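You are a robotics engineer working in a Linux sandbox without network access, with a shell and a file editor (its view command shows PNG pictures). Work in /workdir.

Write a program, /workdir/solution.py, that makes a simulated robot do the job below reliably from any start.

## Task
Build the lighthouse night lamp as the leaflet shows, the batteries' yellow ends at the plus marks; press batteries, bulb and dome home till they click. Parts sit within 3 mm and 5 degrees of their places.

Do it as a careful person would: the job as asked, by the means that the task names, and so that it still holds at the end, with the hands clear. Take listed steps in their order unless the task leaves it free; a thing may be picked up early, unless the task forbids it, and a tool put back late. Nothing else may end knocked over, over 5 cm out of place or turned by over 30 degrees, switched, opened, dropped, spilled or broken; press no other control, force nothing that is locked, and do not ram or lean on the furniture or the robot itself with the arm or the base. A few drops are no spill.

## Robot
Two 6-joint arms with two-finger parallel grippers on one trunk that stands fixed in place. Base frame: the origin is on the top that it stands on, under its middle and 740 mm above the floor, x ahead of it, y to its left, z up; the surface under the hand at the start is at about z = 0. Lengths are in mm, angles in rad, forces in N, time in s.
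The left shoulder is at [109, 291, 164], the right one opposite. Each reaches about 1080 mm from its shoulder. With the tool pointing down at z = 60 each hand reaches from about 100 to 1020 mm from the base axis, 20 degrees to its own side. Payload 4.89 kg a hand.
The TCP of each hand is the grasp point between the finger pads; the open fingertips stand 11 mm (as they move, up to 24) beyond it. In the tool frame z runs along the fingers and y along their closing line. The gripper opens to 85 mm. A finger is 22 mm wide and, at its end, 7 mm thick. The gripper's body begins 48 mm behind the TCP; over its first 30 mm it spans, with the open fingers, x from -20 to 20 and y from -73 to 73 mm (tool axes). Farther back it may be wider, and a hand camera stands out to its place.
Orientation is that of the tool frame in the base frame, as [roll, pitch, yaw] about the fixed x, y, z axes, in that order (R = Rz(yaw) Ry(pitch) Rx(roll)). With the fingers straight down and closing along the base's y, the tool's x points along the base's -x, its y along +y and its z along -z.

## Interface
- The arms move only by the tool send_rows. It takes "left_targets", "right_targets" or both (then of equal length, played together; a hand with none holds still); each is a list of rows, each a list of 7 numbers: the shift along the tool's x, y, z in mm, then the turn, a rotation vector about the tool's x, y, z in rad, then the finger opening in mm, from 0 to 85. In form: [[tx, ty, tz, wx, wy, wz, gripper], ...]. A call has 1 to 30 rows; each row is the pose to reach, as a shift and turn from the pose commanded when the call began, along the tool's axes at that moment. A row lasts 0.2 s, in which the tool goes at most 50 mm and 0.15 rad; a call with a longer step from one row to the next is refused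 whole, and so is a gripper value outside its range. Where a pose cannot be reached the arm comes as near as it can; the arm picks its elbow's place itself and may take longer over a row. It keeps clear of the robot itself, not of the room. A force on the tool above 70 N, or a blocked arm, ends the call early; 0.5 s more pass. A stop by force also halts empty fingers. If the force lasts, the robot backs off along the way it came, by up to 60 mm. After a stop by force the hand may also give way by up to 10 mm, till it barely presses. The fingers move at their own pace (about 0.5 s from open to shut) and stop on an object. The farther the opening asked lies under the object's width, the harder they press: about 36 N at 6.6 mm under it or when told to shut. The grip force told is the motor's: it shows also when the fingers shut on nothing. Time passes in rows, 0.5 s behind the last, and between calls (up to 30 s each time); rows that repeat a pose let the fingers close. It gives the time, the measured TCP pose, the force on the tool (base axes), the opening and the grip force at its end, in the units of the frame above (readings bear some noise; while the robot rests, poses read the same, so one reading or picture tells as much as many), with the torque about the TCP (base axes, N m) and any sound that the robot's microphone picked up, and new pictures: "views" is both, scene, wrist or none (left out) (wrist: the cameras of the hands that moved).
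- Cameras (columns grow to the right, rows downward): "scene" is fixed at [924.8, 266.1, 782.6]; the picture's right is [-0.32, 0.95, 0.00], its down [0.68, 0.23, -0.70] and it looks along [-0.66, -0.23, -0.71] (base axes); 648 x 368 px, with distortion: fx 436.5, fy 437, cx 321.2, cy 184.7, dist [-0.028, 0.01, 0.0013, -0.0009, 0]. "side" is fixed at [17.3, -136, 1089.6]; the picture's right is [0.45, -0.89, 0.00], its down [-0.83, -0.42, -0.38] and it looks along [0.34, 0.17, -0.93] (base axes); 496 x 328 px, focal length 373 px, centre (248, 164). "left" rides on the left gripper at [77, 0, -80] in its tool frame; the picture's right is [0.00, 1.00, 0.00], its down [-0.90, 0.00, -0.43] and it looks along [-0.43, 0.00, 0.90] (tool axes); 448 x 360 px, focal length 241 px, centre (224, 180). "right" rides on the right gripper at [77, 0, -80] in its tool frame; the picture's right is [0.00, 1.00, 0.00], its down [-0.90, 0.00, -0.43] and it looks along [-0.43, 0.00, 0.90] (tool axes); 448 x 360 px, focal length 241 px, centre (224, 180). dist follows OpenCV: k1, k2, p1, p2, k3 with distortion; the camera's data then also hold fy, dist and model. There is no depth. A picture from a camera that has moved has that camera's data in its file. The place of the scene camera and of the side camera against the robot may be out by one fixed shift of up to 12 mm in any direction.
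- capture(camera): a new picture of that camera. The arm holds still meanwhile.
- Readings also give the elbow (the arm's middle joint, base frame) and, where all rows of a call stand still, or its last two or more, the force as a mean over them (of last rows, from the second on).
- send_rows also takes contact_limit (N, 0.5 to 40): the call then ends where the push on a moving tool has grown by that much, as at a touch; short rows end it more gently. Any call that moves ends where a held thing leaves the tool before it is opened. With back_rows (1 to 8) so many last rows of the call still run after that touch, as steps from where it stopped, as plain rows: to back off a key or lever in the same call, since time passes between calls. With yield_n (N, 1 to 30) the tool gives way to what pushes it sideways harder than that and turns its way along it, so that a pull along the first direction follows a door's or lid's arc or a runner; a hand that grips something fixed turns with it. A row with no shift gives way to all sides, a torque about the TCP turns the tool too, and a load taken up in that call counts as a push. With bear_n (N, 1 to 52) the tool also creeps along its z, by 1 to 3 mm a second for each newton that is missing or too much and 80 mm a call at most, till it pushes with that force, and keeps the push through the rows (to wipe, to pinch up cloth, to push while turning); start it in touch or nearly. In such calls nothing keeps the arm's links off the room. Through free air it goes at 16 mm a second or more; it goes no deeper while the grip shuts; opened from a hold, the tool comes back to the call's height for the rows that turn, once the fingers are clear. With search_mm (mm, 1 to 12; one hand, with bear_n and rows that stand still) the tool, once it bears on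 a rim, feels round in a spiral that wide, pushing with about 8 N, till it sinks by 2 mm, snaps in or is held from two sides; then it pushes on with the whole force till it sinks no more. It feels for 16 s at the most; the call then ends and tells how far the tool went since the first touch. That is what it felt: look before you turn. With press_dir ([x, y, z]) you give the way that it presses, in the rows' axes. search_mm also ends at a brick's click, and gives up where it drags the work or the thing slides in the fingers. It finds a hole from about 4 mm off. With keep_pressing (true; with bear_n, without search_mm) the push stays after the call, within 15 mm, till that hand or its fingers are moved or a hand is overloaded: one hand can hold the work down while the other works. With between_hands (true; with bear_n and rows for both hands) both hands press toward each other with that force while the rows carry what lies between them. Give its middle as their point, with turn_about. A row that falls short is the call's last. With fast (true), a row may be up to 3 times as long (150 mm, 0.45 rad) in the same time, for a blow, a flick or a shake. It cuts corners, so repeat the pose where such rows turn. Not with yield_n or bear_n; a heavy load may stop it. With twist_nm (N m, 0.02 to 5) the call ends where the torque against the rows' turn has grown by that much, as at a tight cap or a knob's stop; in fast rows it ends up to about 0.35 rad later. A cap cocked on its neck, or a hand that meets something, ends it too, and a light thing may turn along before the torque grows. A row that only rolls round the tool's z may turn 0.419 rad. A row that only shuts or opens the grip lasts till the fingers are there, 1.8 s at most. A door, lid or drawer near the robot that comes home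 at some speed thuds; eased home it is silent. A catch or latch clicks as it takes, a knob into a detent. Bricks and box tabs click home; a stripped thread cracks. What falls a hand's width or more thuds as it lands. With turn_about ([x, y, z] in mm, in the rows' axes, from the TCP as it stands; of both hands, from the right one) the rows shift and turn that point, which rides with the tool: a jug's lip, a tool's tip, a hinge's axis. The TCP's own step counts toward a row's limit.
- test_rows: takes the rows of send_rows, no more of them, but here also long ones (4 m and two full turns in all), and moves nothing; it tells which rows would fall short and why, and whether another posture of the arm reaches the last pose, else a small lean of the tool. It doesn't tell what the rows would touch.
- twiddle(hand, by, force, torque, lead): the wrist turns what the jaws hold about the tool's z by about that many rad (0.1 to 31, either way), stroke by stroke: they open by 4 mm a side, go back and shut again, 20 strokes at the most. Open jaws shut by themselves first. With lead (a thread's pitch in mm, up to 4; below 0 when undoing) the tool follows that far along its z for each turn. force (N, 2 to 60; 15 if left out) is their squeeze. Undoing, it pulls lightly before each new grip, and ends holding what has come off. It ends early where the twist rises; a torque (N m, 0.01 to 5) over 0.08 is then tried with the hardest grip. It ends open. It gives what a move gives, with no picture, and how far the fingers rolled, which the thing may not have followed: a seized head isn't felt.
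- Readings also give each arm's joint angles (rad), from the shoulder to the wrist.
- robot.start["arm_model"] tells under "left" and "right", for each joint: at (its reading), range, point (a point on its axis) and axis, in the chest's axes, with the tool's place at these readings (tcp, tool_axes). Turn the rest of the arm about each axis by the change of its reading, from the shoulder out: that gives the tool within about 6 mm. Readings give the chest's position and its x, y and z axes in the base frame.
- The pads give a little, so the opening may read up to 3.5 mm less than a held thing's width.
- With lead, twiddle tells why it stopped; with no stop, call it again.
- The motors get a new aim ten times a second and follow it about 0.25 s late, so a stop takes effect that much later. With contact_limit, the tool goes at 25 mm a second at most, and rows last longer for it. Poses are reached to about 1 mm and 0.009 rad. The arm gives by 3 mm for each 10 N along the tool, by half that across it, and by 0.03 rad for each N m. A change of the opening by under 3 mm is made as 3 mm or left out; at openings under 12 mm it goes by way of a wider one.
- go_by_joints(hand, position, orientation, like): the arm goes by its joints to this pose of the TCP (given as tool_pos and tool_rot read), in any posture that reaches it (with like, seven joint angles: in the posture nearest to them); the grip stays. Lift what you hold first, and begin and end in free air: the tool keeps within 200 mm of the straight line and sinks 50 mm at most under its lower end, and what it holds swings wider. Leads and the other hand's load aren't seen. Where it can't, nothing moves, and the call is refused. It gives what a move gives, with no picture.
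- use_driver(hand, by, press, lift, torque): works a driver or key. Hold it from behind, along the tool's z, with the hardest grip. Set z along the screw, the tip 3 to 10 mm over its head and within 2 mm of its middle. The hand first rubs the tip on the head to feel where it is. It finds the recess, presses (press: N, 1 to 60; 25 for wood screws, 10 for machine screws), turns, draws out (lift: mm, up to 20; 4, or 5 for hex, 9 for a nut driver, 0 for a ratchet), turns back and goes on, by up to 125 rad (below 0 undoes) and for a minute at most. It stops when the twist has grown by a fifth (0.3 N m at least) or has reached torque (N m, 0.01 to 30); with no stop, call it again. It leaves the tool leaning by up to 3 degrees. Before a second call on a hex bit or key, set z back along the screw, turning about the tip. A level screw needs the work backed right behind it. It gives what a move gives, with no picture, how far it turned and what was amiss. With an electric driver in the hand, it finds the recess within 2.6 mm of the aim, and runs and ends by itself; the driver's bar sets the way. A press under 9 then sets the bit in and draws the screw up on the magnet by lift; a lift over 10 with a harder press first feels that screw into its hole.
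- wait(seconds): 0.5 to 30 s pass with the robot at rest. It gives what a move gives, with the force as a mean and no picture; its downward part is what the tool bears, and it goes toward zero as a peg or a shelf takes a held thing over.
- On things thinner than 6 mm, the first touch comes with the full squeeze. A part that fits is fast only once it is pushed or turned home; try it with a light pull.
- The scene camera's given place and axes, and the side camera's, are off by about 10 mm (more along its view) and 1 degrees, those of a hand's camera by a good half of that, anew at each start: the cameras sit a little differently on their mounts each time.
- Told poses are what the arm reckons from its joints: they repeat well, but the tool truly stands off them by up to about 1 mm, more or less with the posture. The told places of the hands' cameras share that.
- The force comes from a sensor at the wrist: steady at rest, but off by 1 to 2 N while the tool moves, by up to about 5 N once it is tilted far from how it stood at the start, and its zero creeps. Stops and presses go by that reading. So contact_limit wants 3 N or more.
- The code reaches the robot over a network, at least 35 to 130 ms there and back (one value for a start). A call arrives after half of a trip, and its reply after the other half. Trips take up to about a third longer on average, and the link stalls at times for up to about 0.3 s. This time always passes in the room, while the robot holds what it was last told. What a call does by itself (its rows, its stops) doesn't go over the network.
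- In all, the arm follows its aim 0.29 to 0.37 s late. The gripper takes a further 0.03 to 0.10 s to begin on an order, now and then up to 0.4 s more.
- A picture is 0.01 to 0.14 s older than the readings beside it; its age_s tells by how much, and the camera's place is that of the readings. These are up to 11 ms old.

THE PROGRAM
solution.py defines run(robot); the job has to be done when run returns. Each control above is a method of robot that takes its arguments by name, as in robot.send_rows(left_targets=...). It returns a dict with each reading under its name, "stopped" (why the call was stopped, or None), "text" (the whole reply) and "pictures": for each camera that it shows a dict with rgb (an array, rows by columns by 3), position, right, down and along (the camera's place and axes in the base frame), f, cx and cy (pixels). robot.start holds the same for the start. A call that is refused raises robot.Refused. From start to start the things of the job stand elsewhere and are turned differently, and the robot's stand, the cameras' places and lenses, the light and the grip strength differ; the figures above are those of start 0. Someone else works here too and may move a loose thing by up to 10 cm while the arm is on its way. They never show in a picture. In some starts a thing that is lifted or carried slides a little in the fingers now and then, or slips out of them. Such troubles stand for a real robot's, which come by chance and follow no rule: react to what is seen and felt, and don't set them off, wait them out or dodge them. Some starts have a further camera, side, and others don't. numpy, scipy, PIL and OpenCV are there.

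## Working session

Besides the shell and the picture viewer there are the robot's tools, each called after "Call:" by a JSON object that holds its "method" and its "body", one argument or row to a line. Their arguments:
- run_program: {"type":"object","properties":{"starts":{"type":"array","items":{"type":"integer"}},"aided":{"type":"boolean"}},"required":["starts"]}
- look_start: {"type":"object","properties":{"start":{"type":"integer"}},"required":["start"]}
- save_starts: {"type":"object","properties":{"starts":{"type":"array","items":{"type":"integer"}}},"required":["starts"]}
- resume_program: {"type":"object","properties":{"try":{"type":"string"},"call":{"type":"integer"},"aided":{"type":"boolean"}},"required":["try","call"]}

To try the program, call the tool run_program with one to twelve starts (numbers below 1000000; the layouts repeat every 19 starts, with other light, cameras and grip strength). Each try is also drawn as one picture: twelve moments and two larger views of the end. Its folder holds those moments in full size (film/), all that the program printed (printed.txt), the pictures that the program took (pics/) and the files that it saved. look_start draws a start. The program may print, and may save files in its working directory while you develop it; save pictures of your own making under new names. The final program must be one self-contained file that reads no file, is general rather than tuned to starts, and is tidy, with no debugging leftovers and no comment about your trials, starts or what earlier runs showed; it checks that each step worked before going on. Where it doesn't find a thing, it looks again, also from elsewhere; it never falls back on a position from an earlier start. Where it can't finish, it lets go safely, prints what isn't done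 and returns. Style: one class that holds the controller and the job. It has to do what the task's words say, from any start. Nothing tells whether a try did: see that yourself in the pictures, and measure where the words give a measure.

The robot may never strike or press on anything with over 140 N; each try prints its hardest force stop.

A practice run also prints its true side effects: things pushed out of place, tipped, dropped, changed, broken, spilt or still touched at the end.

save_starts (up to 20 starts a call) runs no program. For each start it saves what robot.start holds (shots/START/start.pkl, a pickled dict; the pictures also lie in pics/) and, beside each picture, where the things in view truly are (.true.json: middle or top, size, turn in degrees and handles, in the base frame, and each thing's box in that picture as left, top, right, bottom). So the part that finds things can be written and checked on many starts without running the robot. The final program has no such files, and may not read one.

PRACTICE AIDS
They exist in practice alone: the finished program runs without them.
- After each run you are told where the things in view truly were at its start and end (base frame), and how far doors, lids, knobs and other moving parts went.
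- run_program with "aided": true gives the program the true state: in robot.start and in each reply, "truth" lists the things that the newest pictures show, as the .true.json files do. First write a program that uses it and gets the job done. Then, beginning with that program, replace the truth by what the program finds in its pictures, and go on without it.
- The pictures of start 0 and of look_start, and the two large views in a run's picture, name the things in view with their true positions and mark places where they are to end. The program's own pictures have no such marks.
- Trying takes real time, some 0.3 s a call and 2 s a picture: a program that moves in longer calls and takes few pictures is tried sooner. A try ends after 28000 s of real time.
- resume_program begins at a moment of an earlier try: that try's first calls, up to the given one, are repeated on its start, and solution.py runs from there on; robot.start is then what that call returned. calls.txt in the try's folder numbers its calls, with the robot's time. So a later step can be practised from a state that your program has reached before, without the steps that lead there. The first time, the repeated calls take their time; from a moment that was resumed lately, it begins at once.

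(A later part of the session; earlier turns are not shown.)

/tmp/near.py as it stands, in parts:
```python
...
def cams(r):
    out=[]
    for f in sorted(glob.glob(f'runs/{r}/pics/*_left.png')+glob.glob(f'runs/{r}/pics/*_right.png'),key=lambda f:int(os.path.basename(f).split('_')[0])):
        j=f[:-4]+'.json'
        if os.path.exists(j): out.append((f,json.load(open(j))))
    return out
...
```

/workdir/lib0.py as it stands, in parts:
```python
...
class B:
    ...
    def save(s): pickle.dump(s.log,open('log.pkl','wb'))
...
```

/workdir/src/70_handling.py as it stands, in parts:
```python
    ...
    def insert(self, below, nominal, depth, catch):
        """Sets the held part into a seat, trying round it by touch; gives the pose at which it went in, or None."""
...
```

```bash
cd /workdir; cat src/70_handling.py
```

```text
    # ------------------------------------------------------------------------ planning

    def berth(self, side, tool, wide, narrow, scene, bare):
        """A cost for working at a pose and leaving it upward or backward; infinite if there is no room.

        The open fingers have to clear the scene, and the shut ones the scene without the part (bare).
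        """
        ways = [tool] + [way for s in (0.15, 0.45, 1) for way in (shift(0, 0, HOVER * s) @ tool, tool @ shift(0, 0, -BACK * s))]
        joints = [joints_for(side, way) for way in ways]
        if any(q is None for q in joints) or np.abs(np.array(joints) - joints[0]).max() > 1 \
                or self.is_shunned(side, ways[-1]) or self.is_shunned(side, ways[-2]):
            return np.inf
        gap, room = clearance(side, [joints[0]] + joints[1::2], narrow, bare).min(0)
        if gap >= 1.2 and room >= -5:
            gap, room = np.minimum((gap, room), clearance(side, joints[::2], min(wide, OPEN), scene).min(0))
        return np.inf if gap < 1.2 or room < -5 else 0.15 * max(0, 4.5 - gap) + 0.1 * max(0, 14 - room)

    def plan(self, part, goals, worst=9.0, skews=(0,)):
        """The best arm, grip and goal for bringing a part into one of some poses, given as (cost, pose); or None."""
        part.frame = levelled(part.kind, part.frame)
        full = {side: self.scene(side) for side in SIDES}
        bare = {side: self.scene(side, part) for side in SIDES}
        ends, options, berths, best = {}, [], {}, Record(cost=worst, side=None)
        for grip in grips_on(part.kind, part.frame, skews):
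            key = grip.local[:3, :3].round(3).tobytes()
            if key not in ends:
                costs = [(cost + awkwardness(goal @ grip.local), k) for k, (cost, goal) in enumerate(goals)]
                ends[key] = sorted(end for end in costs if end[0] < worst)
            if ends[key]:
                options.append((grip.cost + ends[key][0][0], grip, ends[key]))
        for least, grip, endings in sorted(options, key=lambda option: option[0]):
            if least > best.cost - 0.2:
                break
            for side in SIDES:
                pick = grip_pose(part.kind, part.frame, grip)
                for opening, tightness in ((grip.span + 10, 0), (grip.span + 5, 0.5)):
                    first = grip.cost + tightness + self.berth(side, pick, opening, grip.width, full[side], bare[side])
                    if np.isfinite(first):
                        first += 0.15 * self.effort(side, joints_for(side, pick))
                        break
                for cost, k in endings:
                    if first + cost >= best.cost:
                        break
                    put = goals[k][1] @ grip.local
                    key = side, grip.width, (put.round(2) + 0.0).tobytes()
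                    if key not in berths:
                        berths[key] = self.berth(side, put, grip.width + 6, grip.width, bare[side], bare[side])
                    if np.isfinite(berths[key]):
                        cost += first + berths[key] + 0.08 * abs(joints_for(side, put) - joints_for(side, pick))[5]
                        if cost < best.cost:
                            best = Record(cost=cost, side=side, grip=grip, opening=opening, goal=goals[k][1])
        return best if best.side else None

    def free_spots(self, part, count=3):
        """Level places with room all round, for putting a part down."""
        grid = carry(self.base, [(x, y, 0) for x in range(-340, 341, 15) for y in range(-230, 111, 15)])
        reach = 0.5 * np.hypot(*np.sort(part.kind.size)[1:]) + 6
        grid[:, 2] = ground(self.base, grid)
        level = np.all([ground(self.base, grid + reach * heading(a)) == grid[:, 2] for a in np.arange(8) * np.pi / 4], 0)
        grid = grid[level & (grid[:, 2] <= BOARD_TOP)]
        walls = [solid for solid in self.obstacles(part) if top_of(solid) > BOARD_TOP + 1]
        room = np.min([distance_to(solid, grid + 8 * Z) for solid in walls], 0) - reach
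        apart = np.min([np.linalg.norm((grid - foot)[:, :2], axis=1) for foot in (0 * X, SHOULDER, SHOULDER * MIRROR["left"])], 0)
        merits = np.minimum(room, 45) + 0.5 * np.minimum(apart, 230) - 0.03 * np.linalg.norm(grid - part.frame[:3, 3], axis=1)
        chosen = []
        for k in np.argsort(-merits):
            if room[k] > 8 and len(chosen) < count and all(np.linalg.norm(grid[k] - other) > 70 for other in chosen):
                chosen.append(grid[k])
        return chosen

    def righting_cost(self, part, frame, up):
        """A cost for taking a part that lies in a pose from the side that has to come up (in its own axes)."""
        top = (frame[:3, :3] @ up) * [1, 1, 0]
        if np.linalg.norm(top) < 0.3:
            return 0.0
        along, closing = -unit(unit(top) + Z), unit(np.cross(top, Z))
        place = carry(frame, part.kind.centre) - 32 * along
        tools = [pose(np.column_stack([np.cross(line, along), line, along]), place) for line in (closing, -closing)]
        scenes = {side: self.scene(side, part) for side in SIDES}
        costs = [min(self.berth(side, tool, 40, 40, scenes[side], scenes[side]), 3) for side in SIDES for tool in tools]
        return min(costs) + 0.3 * np.mean(costs)

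    def plan_regrip(self, part, wanted):
        """A way to put a part down so that it can be taken better: as it is to sit, or else on the way there."""
        kind = part.kind
        rests = sorted(kind.rests, key=lambda rest: angle_between(rest[2, :3], wanted[2, :3]))
        tries = [(rank, rest, (0,)) for rank, rest in enumerate(rests)]
        if kind.size[2] > 1.5 * kind.size[0] and abs(part.frame[2, 2]) < 0.75:
            tries += [(rank, rest, (-0.35, 0.35, -0.7, 0.7)) for rank, rest, _ in tries if abs(rest[2, 2]) < 0.1]
        for rank, rest, skews in tries:
            # The bulb stands only in its holder, and may be let go a little above its seat there.
            in_holder = kind.name == "bulb" and rank == 0
            for spot in [carry(self.holder.frame, (HOLDER_SEAT + 2.5) * Z)] if in_holder else self.free_spots(part, 2):
                goals = []
                for spin in SPINS:
                    goal = shift(*spot) @ turn(Z * yaw_of(self.base)) @ spin @ rest
                    off = min(np.linalg.norm(turn_between(form, wanted)) for form in alike(kind, goal))
                    cost = self.righting_cost(part, goal, wanted[2, :3]) if rank else 0.4 * off
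                    goals += [(cost, form) for form in (alike(kind, goal) if abs(goal[2, 2]) < 0.99 else [goal])]
                found = self.plan(part, goals, 14.0 if any(skews) else 10.5 if rank else 7.5, skews)
                if found:
                    found.in_holder = in_holder
                    return found
        return None

    # ------------------------------------------------------------------------ handling

    def holding(self):
        """Whether the fingers still have the part between them."""
        return self.width(self.held.side) > self.opening[self.held.side] + 1.2

    def bears_out(self, found, part):
        """Whether one picture agrees with a part's pose, or shows too little to tell; less is asked after failures."""
        return found.score > (POSSIBLE if part.attempts < 4 else FAINT) or found.shown < 0.33

    def take(self, part, plan, views):
        """Grips a part and lifts it; tells whether the hand has it."""
        side, grip, kind = plan.side, plan.grip, part.kind
        ready = grip_pose(kind, part.frame, grip) @ shift(0, 0, -BACK)
        self.set_fingers(side, plan.opening)
        if not self.travel(side, joints_for(side, ready)):
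            self.shunned.append((side, ready))
            return False
        view, others = self.picture(side), self.known(part)
        slack = [2, 2, 1, 0.04, 0.04, 0.04] if part.rest is None else [2, 2, 1e-3, 1e-4, 1e-4, 0.04]
        found = fit(kind.shape, part.frame, views + [view] * 2, others, slack, (5, 3, 2))
        self.dev_part('last', part, found, views + [view]) #DEV
        last = judge(kind.shape, found.frame, [view], others)
        if not self.bears_out(last, part) or misfit(kind, found.frame, part.frame).aside > 4:
            return False
        part.frame, tool = found.frame, grip_pose(kind, found.frame, grip)
        way_out = next((way for way in (HOVER * Z, -BACK * tool[:3, 2]) if self.in_reach(side, [tool, shift(*way) @ tool])), None)
        if way_out is None:
            self.shunned.append((side, ready))
            return False
        self.line(side, tool @ shift(0, 0, -BACK * 0.75))
        if not self.line(side, tool, 5, contact_limit=7):
            self.trim(side, tool)
        if np.linalg.norm(self.tool(side)[:3, 3] - tool[:3, 3]) < 2.5:
            self.set_fingers(side, grip.width - 7)
            miss = carry(inverse(self.tool(side)), tool[:3, 3])
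            self.say('  gripped', self.width(side), grip.width, miss.round(1), self.reading[side + '_ft_force'], self.reading[side + '_grasp_force']) #DEV
            if grip.width - 4 < self.width(side) < grip.span + 2.5:
                local = shift(miss[0], 0, miss[2]) @ inverse(grip.local)
                self.held = Record(side=side, part=part, width=self.width(side), local=local, gripped=local,
                                   origin=tool @ inverse(grip.local))
                self.line(side, shift(*way_out) @ self.tool(side), 10)
                return self.holding()
        self.draw_back(side, plan.opening)
        return False

    def draw_back(self, side, opening):
        self.set_fingers(side, opening)
        self.line(side, self.tool(side) @ shift(0, 0, -BACK), 12)

    def let_go(self):
        """Opens the fingers and draws the hand back."""
        held, self.held = self.held, None
        held.part.frame, held.part.rest = self.tool(held.side) @ held.local, None
        self.draw_back(held.side, held.width + 6)

    def look_held(self):
        """Sees how the part sits in the fingers; gives the view, or None if it is gone or sits badly."""
        held, kind = self.held, self.held.part.kind
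        view = self.picture(held.side)
        if not self.holding():
            return None
        found = fit_in_hand(kind, view.tool @ held.gripped, view)
        self.dev_hold(found, view) #DEV
        held.local = inverse(view.tool) @ found.frame
        if found.slid:
            held.gripped = held.local
        view.carried = [Record(shape=kind.shape, frame=found.frame)]
        return view if self.bears_out(found, held.part) else None

    def carry_to(self, goal):
        """Brings the held part to hover over a pose; tells whether it got there."""
        side, hover = self.held.side, self.hold_at(goal, HOVER)
        joints = joints_for(side, hover)
        if joints is not None and self.travel(side, joints):
            return self.holding()
        if self.holding():
            self.shunned.append((side, hover))
        return False

    def hold_at(self, goal, height=0.0):
        """The tool's pose that has the held part so high over a pose."""
        return shift(0, 0, height) @ goal @ inverse(self.held.local)

    def height_over(self, goal):
        return self.tool(self.held.side)[2, 3] - self.hold_at(goal)[2, 3]

    def feel_down(self, goal):
        """Lowers the held part slowly till it touches; gives its height over a pose, or None if it meets nothing."""
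        side = self.held.side
        touched = self.play(side, glide(self.tool(side), self.hold_at(goal, -10), 0.8)[1:], 0.81, contact_limit=4)
        self.say('  felt', round(self.height_over(goal), 2), self.reading[side + '_ft_force'], (self.reading['stopped'] or '')[:18], self.sound()) #DEV
        return self.height_over(goal) if touched else None

    def set_down(self, goal):
        """Puts the held part on the table or the board; tells whether it did."""
        side = self.held.side
        if not self.carry_to(goal):
            return False
        self.look_held()
        if not self.holding() or self.line(side, self.hold_at(goal, 7), 10, contact_limit=6) and self.height_over(goal) > 14:
            return False
        self.feel_down(goal)
        self.let_go()
        return True

    def unload(self):
        """Frees the hand after a step has failed: puts the part back, or notes that it has slipped out."""
        held, side = self.held, self.held.side
        part = held.part
        if self.holding():
            self.line(side, shift(0, 0, 25) @ self.tool(side), 8)
            level = shift(0, 0, -ground(self.base, held.origin[:3, 3])) @ held.origin
            spots = [shift(*(spot - level[:3, 3] * [1, 1, 0])) @ level for spot in self.free_spots(part)]
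            for goal in [held.origin] + spots:
                if self.holding() and self.set_down(goal):
                    return
        if self.holding():
            self.line(side, shift(0, 0, -self.tool(side)[2, 3]) @ self.tool(side), 3, contact_limit=5)
            return self.let_go()
        self.say('LOST', part.kind.name, (self.tool(side) @ held.local)[:3, 3].round()) #DEV
        self.held, part.frame, part.near = None, None, (self.tool(side) @ held.local)[:3, 3]
        self.draw_back(side, held.width + 6)

    # ------------------------------------------------------------------------ building

    def footing(self, part):
        """The built part that a part sits on, or else the base."""
        for other in self.parts:
            if other.place is not None and other.kind.name == FOOTINGS.get(part.kind.name):
                return other
        return Record(shape=BASE_SHAPE, frame=self.base, place=np.eye(4))

    def aim(self, below, goal, views):
        """Shifts a goal by how far the views show what is below it off where it should be."""
        nominal = self.base @ below.place
        others = [thing for thing in self.known() if thing.shape is not below.shape]
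        slack = [2, 2, 0.5, 1e-4, 1e-4, 0.01 if np.ptp(below.shape.points[:, 0]) > 70 else 1e-4]
        found = fit(below.shape, below.frame, views, others, slack, (5, 3, 2))
        self.dev_aim(below, found, nominal, views, others) #DEV
        return (found.frame if found.score > 0.3 else below.frame) @ inverse(nominal) @ goal

    def insert(self, below, nominal, depth, catch):
        """Sets the held part into a seat, trying round it by touch; gives the pose at which it went in, or None."""
        side = self.held.side
        views = [self.look_held() if self.carry_to(nominal) else None]
        if not views[0]:
            return None
        self.line(side, self.hold_at(self.aim(below, nominal, views), depth + 9), 10, contact_limit=6)
        for number, (ahead, aside) in enumerate(PROBES):
            if number % 6 == 0:
                views.append(self.look_held())
                if not views[-1]:
                    return None
                goal = self.aim(below, nominal, views[:2])
            closing = unit(self.tool(side)[:3, 1] * [1, 1, 0])
            tried = shift(*(ahead * np.cross(Z, closing) + aside * closing)) @ goal
            above = self.hold_at(tried, max(depth + 3, min(self.height_over(goal), depth + 5)))
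            self.line(side, above, 3)
            self.trim(side, above)
            height = self.feel_down(tried)
            if height is None or not self.holding():
                return None
            if height < (depth + catch) / 2 + 0.3 or self.heard_click:
                self.say('  in at', (ahead, aside), tried[:3, 3].round(1)) #DEV
                return tried
            self.line(side, shift(0, 0, max(3, depth + 3 - height)) @ self.tool(side), 3)
        return None

    def press(self, side, forces):
        """Pushes down harder and harder till a click is heard, and takes the push off again."""
        start = self.tool(side)
        for force in forces:
            if not self.heard_click:
                # Under load the arm strays sideways, which would drag the work along.
                over = shift(*(start - self.tool(side))[:2, 3], 0) @ self.tool(side)
                self.send(side, [over] * 6, bear_n=force, press_dir=(-self.tool(side)[2, :3]).tolist())
                self.say('  pressed', force, self.tool(side)[:3, 3].round(1), self.reading[side + '_ft_force'], self.width(side), self.sound()) #DEV
        for _ in range(6):
            push = self.reading[side + "_ft_force"][2]
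            if push > 4:
                self.send(side, [shift(0, 0, 0.25 * push) @ self.tool(side)])

    def press_with_tips(self, part):
        """Pushes a part that sits in its seat home with the shut fingers; tells whether it clicked."""
        middle = carry(part.frame, part.kind.centre)
        top = carry(part.frame, part.shape.points)[:, 2].max()
        options, self.heard_click = [], False
        for side, spin in itertools.product(SIDES, SPINS[::3]):
            tool = shift(middle[0], middle[1], top + fingertip(0)) @ turn(Z * yaw_of(self.base)) @ spin @ turn(Y * np.pi)
            cost = self.berth(side, tool, 0, 0, self.scene(side, part), self.scene(side, part))
            if np.isfinite(cost):
                options.append((cost + self.effort(side, joints_for(side, tool)), side, tool))
        for _, side, tool in sorted(options, key=lambda option: option[0])[:6]:
            if self.travel(side, joints_for(side, shift(0, 0, HOVER) @ tool)):
                self.set_fingers(side, 0)
                if not self.line(side, shift(0, 0, 6) @ tool, 8, contact_limit=6):
                    self.trim(side, shift(0, 0, 6) @ tool)
                    self.line(side, shift(0, 0, -9) @ tool, 1, contact_limit=4)
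                    self.say('  tips touch', (self.tool(side) - tool)[:3, 3].round(1), self.reading[side + '_ft_force']) #DEV
                    self.press(side, (20, 32, 43, 52))
                self.line(side, shift(0, 0, HOVER) @ tool, 10)
                break
        return self.heard_click

    def sits(self, part, goal, leeway=1.0):
        """Whether a part is in its seat, though perhaps not yet pressed home."""
        kind, below = part.kind, self.footing(part)
        off = misfit(kind, part.frame, goal)
        drift = np.linalg.norm((below.frame - self.base @ below.place)[:2, 3])
        highest = max(2.4, kind.depth / 2) + (0 if part.clicked else kind.catch)
        return off.aside < 2.8 * leeway + drift and -3 * leeway < off.above < highest * leeway \
            and off.angle < (10 if kind.catch else 4) * DEG * leeway

    def look_over(self, part, views=()):
        """Looks at a part in its seat from above and from the side, and gives what the views show."""
        kind, views = part.kind, list(views)
        for elevation in (60, 35)[len(views):]:
            views += filter(None, [self.look_at(carry(part.frame, kind.centre), 110 + 0.9 * kind.size.max(), elevation * DEG,
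                                                unlike=views, without=part)])
        # A ring's turn shows only in its small windows, which a fit has to start close to.
        spins = range(-15, 16, 5) if kind.folds == 4 else (0,)
        starts = [shift(0, 0, raised) @ part.frame @ turn(Z * spin * DEG) for raised in (0, kind.depth) for spin in spins]
        found = max((fit(kind.shape, start, views, self.known(part), [2, 2, 1.5, 0.03, 0.03, 0.05], (5, 3, 2))
                     for start in starts), key=lambda f: f.score)
        self.dev_part('built', part, found, views) #DEV
        if found.score > LIKELY:
            part.frame = found.frame
        return found

    def verify(self, part, goal, views=()):
        return self.look_over(part, views).score > LIKELY and self.sits(part, goal)

    def stage(self, plan):
        """Puts the held part down to take it anew; tells whether it did."""
        if not plan.in_holder:
            return self.set_down(plan.goal)
        seat = self.insert(self.holder, shift(0, 0, -2.5) @ plan.goal, 8 - HOLDER_SEAT, 1.0)
        if seat is not None:
            self.let_go()
        return seat is not None

    def seat(self, part, plan, goal):
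        """Sets the held part in its place and lets go; tells whether it went in."""
        side, below = plan.side, self.footing(part)
        seat = self.insert(below, plan.goal, part.kind.depth, part.kind.catch)
        if seat is None:
            return False
        drift = (below.frame - self.base @ below.place)[:3, 3] * [1, 1, 0]
        if part.kind.catch:
            self.press(side, (12, 22))
        elif np.linalg.norm(drift) > 0.8:
            # The seats have some play, which is used to keep the tower over its foot.
            seat = shift(*-unit(drift) * 0.9) @ seat
            self.trim(side, shift(*-unit(drift) * 0.9) @ self.tool(side))
            self.say('  centred', drift.round(1), self.reading[side + '_ft_force']) #DEV
        self.let_go()
        part.frame, part.clicked = seat @ inverse(plan.goal) @ goal, self.heard_click
        return True

    def bring(self, part, goal, views):
        """Takes a loose part to its place, or a step nearer to it; gives the arm that did so, or None."""
        forms = [(0, form) for form in alike(part.kind, goal)]
        steady = part.rest is not None or part.attempts > 6 and not self.sits(part, goal)
        part.doubtful |= part.frame[2, 2] < 0.5
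        direct = self.plan(part, forms, 3.0) if steady else None
        if steady and not direct and angle_between(part.frame[2, :3], goal[2, :3]) < 0.1 and part.staged:
            direct = self.plan(part, forms)
        plan = direct or self.plan_regrip(part, goal)
        if not plan:
            plan = direct = self.plan(part, forms)
        self.dev_plan(part, plan, direct) #DEV
        if not plan:
            self.shunned = []
        elif self.take(part, plan, views):
            self.heard_click, part.clicked, part.presses = False, False, 0
            if self.seat(part, plan, goal) if direct else self.stage(plan):
                part.staged = True
                return plan.side
        if self.held:
            self.unload()
            if part.frame is None and np.linalg.norm((part.near - goal[:3, 3])[:2]) < 12:
                part.frame = goal
        return None

    def mount(self, part, place):
        """Makes one attempt to get a part into its place, and notes the place if it is seen there then."""
        kind, goal = part.kind, self.base @ place
        views = self.locate(part)
        stubborn = part.presses >= 2 and not part.clicked
        if stubborn or not self.sits(part, goal):
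            side = self.bring(part, goal, views)
            if side is None:
                return self.review(place)
            if stubborn and kind.name == "dome" and not self.sits(part, goal):
                return self.doubt_tube()
            if not (self.sits(part, goal) and self.verify(part, goal, [self.picture(side)])):
                return
        if kind.catch and not part.clicked:
            part.clicked, part.presses = self.press_with_tips(part), part.presses + 1
            if not (self.verify(part, goal) and part.clicked):
                return
        way = carry(part.frame, kind.centre) - carry(goal, kind.centre)
        part.place, part.frame, part.attempts = place, shift(way[0], way[1], 0) @ goal, 0
        self.say('PLACED', kind.name, self.dev_truth(kind, part.frame)) #DEV

    def doubt_tube(self):
        """The dome clicks into one end of the tube only, and the ends look alike: has the tube turned over if in doubt."""
        tube = next(part for part in self.parts if part.kind.name == "tube")
        if tube.doubtful:
            tube.frame, tube.place, tube.rest = end_over_end(tube.kind, tube.frame), None, None
        tube.doubtful = True
        self.say('DOUBT', tube.place is None) #DEV

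    def review(self, place):
        """Looks over the parts built at a place from the top down, and takes those for loose that have come off."""
        for part in self.parts[::-1]:
            if part.place is not None and np.allclose(part.place[:2, 3], place[:2, 3]):
                before, found = part.frame, self.look_over(part)
                if found.shown < 0.6 or found.score > 0.3 and self.sits(part, self.base @ part.place, 1.5):
                    part.frame = before
                    return
                self.say('UNDONE', part.kind.name) #DEV
                part.place, part.rest = None, None

    def open_steps(self):
        """The leaflet's steps that are not done, as (kind, place)."""
        return [(kind, place) for kind in KIT for place in kind.places if not any(part.place is place for part in self.parts)]

    def build(self):
        """Works through the leaflet, looks the lamp over, and mends what has come off."""
        self.survey()
        for _ in range(3):
            while self.open_steps():
                kind, place = self.open_steps()[0]
                spot = (self.base @ place)[:3, 3]
                part = min((part for part in self.parts if part.kind is kind and part.place is None),
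                           key=lambda p: np.inf if p.frame is None else np.linalg.norm(p.frame[:3, 3] - spot))
                part.attempts, self.attempts = part.attempts + 1, self.attempts + 1
                if part.attempts > 14 or self.attempts > 80:
                    raise RuntimeError(f"the {kind.name} cannot be put in its place")
                self.mount(part, place)
            for spot in (TOWER_AT, HOUSE_AT, *PEGS):
                self.review(shift(*spot, 0))
            if not self.open_steps():
                return

    def clear_hands(self):
        """Puts down what is held and takes both arms away from the work."""
        if self.held:
            self.unload()
        for side in SIDES:
            self.park(side)

    def work(self):
        for step in (self.build, self.clear_hands):
            try:
                step()
            except Exception as trouble:  # whatever it is, the hands are still to be freed and taken away
                import traceback; self.say(traceback.format_exc()) #DEV
                print(f"Stopped: {trouble}.")
        missing = [kind.name for kind, _ in self.open_steps()]
        print(f"Not done: {', '.join(missing)}." if missing else "The lamp is built.")

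#DEVCODE

def run(robot):
    LampBuilder(robot).work()
def run(robot): LampBuilder(robot).dev_work() #DEV
```

View /workdir/runs/031_start530/film.png

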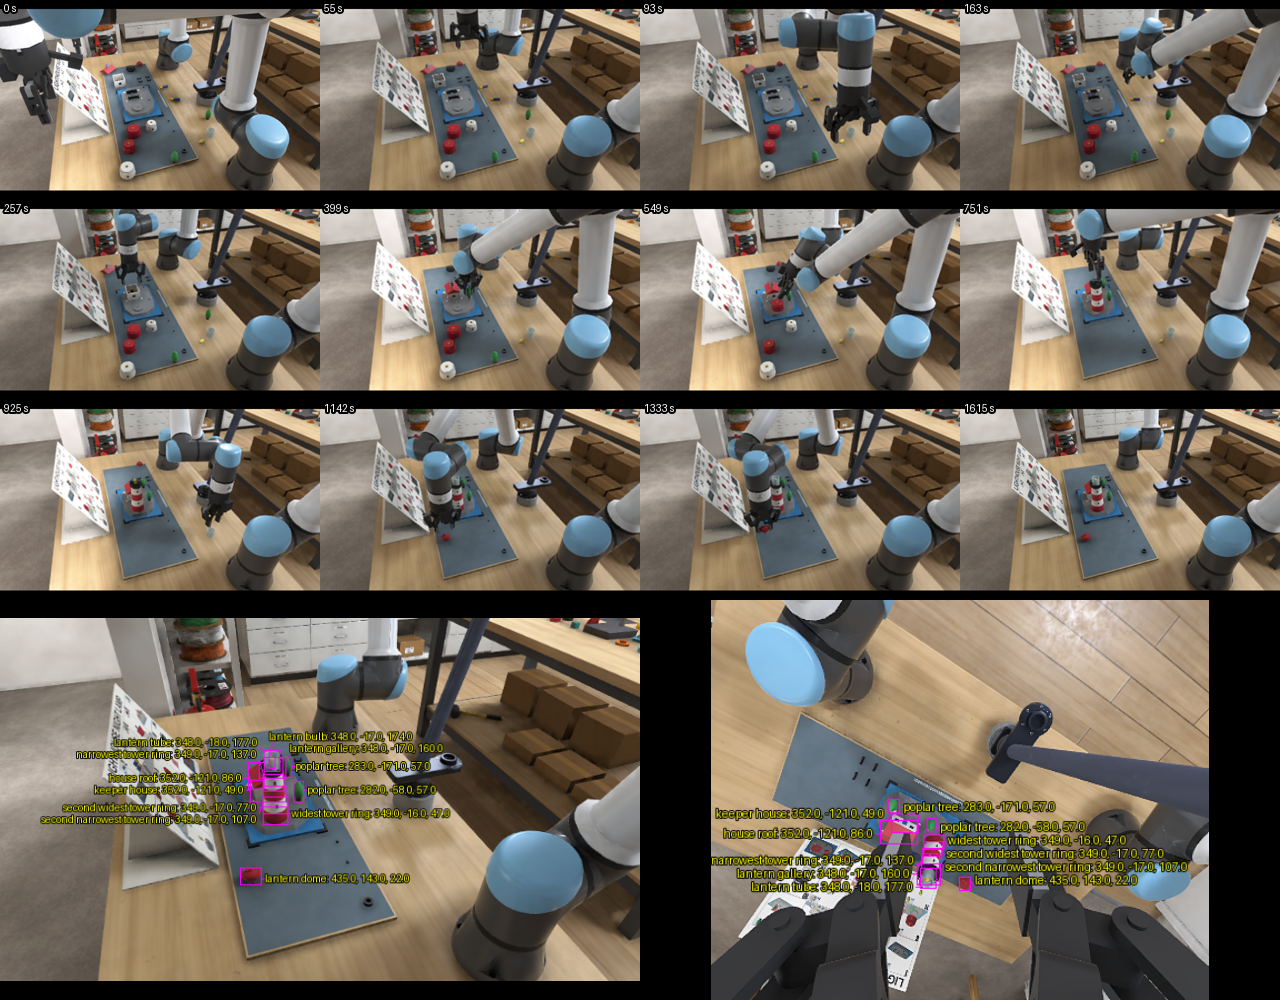

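```bash
cd /workdir; cat /tmp/near.py; echo ----; cat /tmp/s416.py; echo ----; cat x_416.py; echo ---; cat mk.py; ls runs/031_start530/pics | tail -130 | tr '\n' ' '
```

```text
import sys,glob,os,json
import numpy as np
from PIL import Image, ImageDraw
def cams(r):
    out=[]
    for f in sorted(glob.glob(f'runs/{r}/pics/*_left.png')+glob.glob(f'runs/{r}/pics/*_right.png'),key=lambda f:int(os.path.basename(f).split('_')[0])):
        j=f[:-4]+'.json'
        if os.path.exists(j): out.append((f,json.load(open(j))))
    return out
def crop(f,j,p,half):
    d=np.array(p)-j['position']; z=d@j['along']
    u=j['cx']+j['f']*(d@j['right'])/z; v=j['cy']+j['f']*(d@j['down'])/z; h=half*j['f']/z
    ok=z>40 and z<260 and 30<u<418 and 25<v<335
    if not ok: return None
    im=Image.open(f).convert('RGB').crop((int(u-h),int(v-h),int(u+h),int(v+h))).resize((200,200),Image.LANCZOS)
    ImageDraw.Draw(im).text((3,3),f.split('/')[1][4:]+' '+os.path.basename(f)[:-4],fill=(0,255,0))
    return im
if __name__=='__main__':
    rows=[]
    for r,y0 in (('025_start212',-30),('025_start214',20),('025_start215',-80),('025_start301',20)):
        c=cams(r)[-42:]
        ims=[i for i in (crop(f,j,(349,y0+64,176),45) for f,j in c) if i]
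        idx=np.linspace(0,len(ims)-1,8).astype(int)
        rows.append([ims[k] for k in idx])
    for r,y0 in (('025_start213',-80),('024_start202',None),('024_start205',None)):
        if y0 is None:
            y0={202%19:None}.get(0)
        rows.append(r)
    im=Image.new('RGB',(1600,800))
    for k,row in enumerate(rows[:4]):
        for m,i in enumerate(row): im.paste(i,(m*200,k*200))
    im.save('v/a.png')
----
import sys; sys.path.insert(0,'/tmp')
from near import *
c=cams('027_start416')
print(len(c),[os.path.basename(f)[:-4] for f,_ in c[84:]])
p=np.array([243,-397,20.]);p0=np.array([305,-405,20.])
sel=c[int(sys.argv[1]):int(sys.argv[2]):int(sys.argv[3])]
im=Image.new('RGB',(336*6,270*((len(sel)+5)//6)))
for k,(f,j) in enumerate(sel):
    a=Image.open(f).convert('RGB'); d=ImageDraw.Draw(a)
    for q,col in ((p,(0,255,0)),(p0,(255,0,255))):
        e=q-j['position']; z=e@j['along']
        if z>20:
            u=j['cx']+j['f']*(e@j['right'])/z; v=j['cy']+j['f']*(e@j['down'])/z; d.ellipse((u-2,v-2,u+2,v+2),fill=col)
    a=a.resize((336,270),Image.LANCZOS); ImageDraw.Draw(a).text((3,3),os.path.basename(f),fill=(255,255,0))
    im.paste(a,((k%6)*336,(k//6)*270))
im.save('v/a.png')
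----


_survey = LampBuilder.survey
def resumed_survey(self):
    self.base = shift(335, -80, 9) @ turn(Z * -np.pi / 2)
    self.leaflet = self.base @ shift(47, 163, -BOARD_TOP) @ turn(Z * np.pi / 2) @ turn(Y * 26.5 * DEG)
    places = [place for kind in KIT for place in kind.places]
    for part, place in list(zip(self.parts, places))[:10]:
        part.place, part.frame, part.clicked = place, self.base @ place, True
    _survey(self)
    self.parts[10].frame = shift(243, -397, 9)
    # start the first look from where the failed try took it
    self.look_at((349, -16, 135), 160, 35 * DEG, sides=['left'], azimuth=135 * DEG)
LampBuilder.survey = resumed_survey


def run(robot):
    still = [[0, 0, 0, 0, 0, 0, 85]]
    robot.start = robot.send_rows(left_targets=still, right_targets=still, views="both")
    print(list(robot.start["pictures"]))
    LampBuilder(robot).dev_work()
---
import sys,glob,re
s=''.join(open(f).read() for f in sorted(glob.glob('src/*.py')))
if 'final' in sys.argv:
    s=''.join(l for l in s.splitlines(True) if '#DEV' not in l)
else:
    s=s.replace('#DEVCODE\n',open('dev.py').read())
    for f in sys.argv[1:]: s+=open(f).read()
open('solution.py','w').write(s)
compile(s,'solution.py','exec')
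631_right.json 631_right.png 633_right.json 633_right.png 638_right.json 638_right.png 642_right.json 642_right.png 645_right.json 645_right.png 656_right.json 656_right.png 665_right.json 665_right.png 667_right.json 667_right.png 670_right.json 670_right.png 680_right.json 680_right.png 687_right.json 687_right.png 689_right.json 689_right.png 691_right.json 691_right.png 696_right.json 696_right.png 706_right.json 706_right.png 713_right.json 713_right.png 715_right.json 715_right.png 717_right.json 717_right.png 721_right.json 721_right.png 731_right.json 731_right.png 739_right.json 739_right.png 741_right.json 741_right.png 743_right.json 743_right.png 747_right.json 747_right.png 757_right.json 757_right.png 764_right.json 764_right.png 766_right.json 766_right.png 768_right.json 768_right.png 773_right.json 773_right.png 783_right.json 783_right.png 790_right.json 790_right.png 792_right.json 792_right.png 794_right.json 794_right.png 798_right.json 798_right.png 809_right.json 809_right.png 816_right.json 816_right.png 818_right.json 818_right.png 820_right.json 820_right.png 824_right.json 824_right.png 834_right.json 834_right.png 841_right.json 841_right.png 843_right.json 843_right.png 845_right.json 845_right.png 850_right.json 850_right.png 858_right.json 858_right.png 865_right.json 865_right.png 867_right.json 867_right.png 869_right.json 869_right.png 873_right.json 873_right.png 881_right.json 881_right.png 888_right.json 888_right.png 891_right.json 891_right.png 893_right.json 893_right.png 897_right.json 897_right.png 907_right.json 907_right.png 914_right.json 914_right.png 916_right.json 916_right.png 918_right.json 918_right.png 922_right.json 922_right.png 932_right.json 932_right.png 940_right.json 940_right.png 942_right.json 942_right.png 944_right.json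 944_right.png 948_right.json 948_right.png 958_right.json 958_right.png 
```

```bash
cd /workdir; cat > /tmp/s530.py <<'E'
import sys; sys.path.insert(0,'/tmp')
from near import *
c=cams('031_start530')
lo,hi=int(sys.argv[1]),int(sys.argv[2])
sel=[(f,j) for f,j in c if lo<=int(os.path.basename(f).split('_')[0])<=hi]
im=Image.new('RGB',(320*5,257*((len(sel)+4)//5)))
for k,(f,j) in enumerate(sel):
    a=Image.open(f).convert('RGB').resize((320,257),Image.LANCZOS); ImageDraw.Draw(a).text((3,3),os.path.basename(f)+' '+str(np.round(j['position']).astype(int).tolist()),fill=(255,255,0))
    im.paste(a,((k%5)*320,(k//5)*257))
im.save('v/a.png')
E
python3 /tmp/s530.py 600 700; ls runs/031_start530/pics/*.png | sed 's/.*\///; s/.png//' | awk -F_ '$1>540' | tr '\n' ' '
```

```text
551_right 554_right 567_right 569_right 571_right 573_right 577_right 588_right 590_right 598_right 601_right 604_right 610_right 614_right 625_right 627_right 629_right 631_right 633_right 638_right 642_right 645_right 656_right 665_right 667_right 670_right 680_right 687_right 689_right 691_right 696_right 706_right 713_right 715_right 717_right 721_right 731_right 739_right 741_right 743_right 747_right 757_right 764_right 766_right 768_right 773_right 783_right 790_right 792_right 794_right 798_right 809_right 816_right 818_right 820_right 824_right 834_right 841_right 843_right 845_right 850_right 858_right 865_right 867_right 869_right 873_right 881_right 888_right 891_right 893_right 897_right 907_right 914_right 916_right 918_right 922_right 932_right 940_right 942_right 944_right 948_right 958_right 
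```

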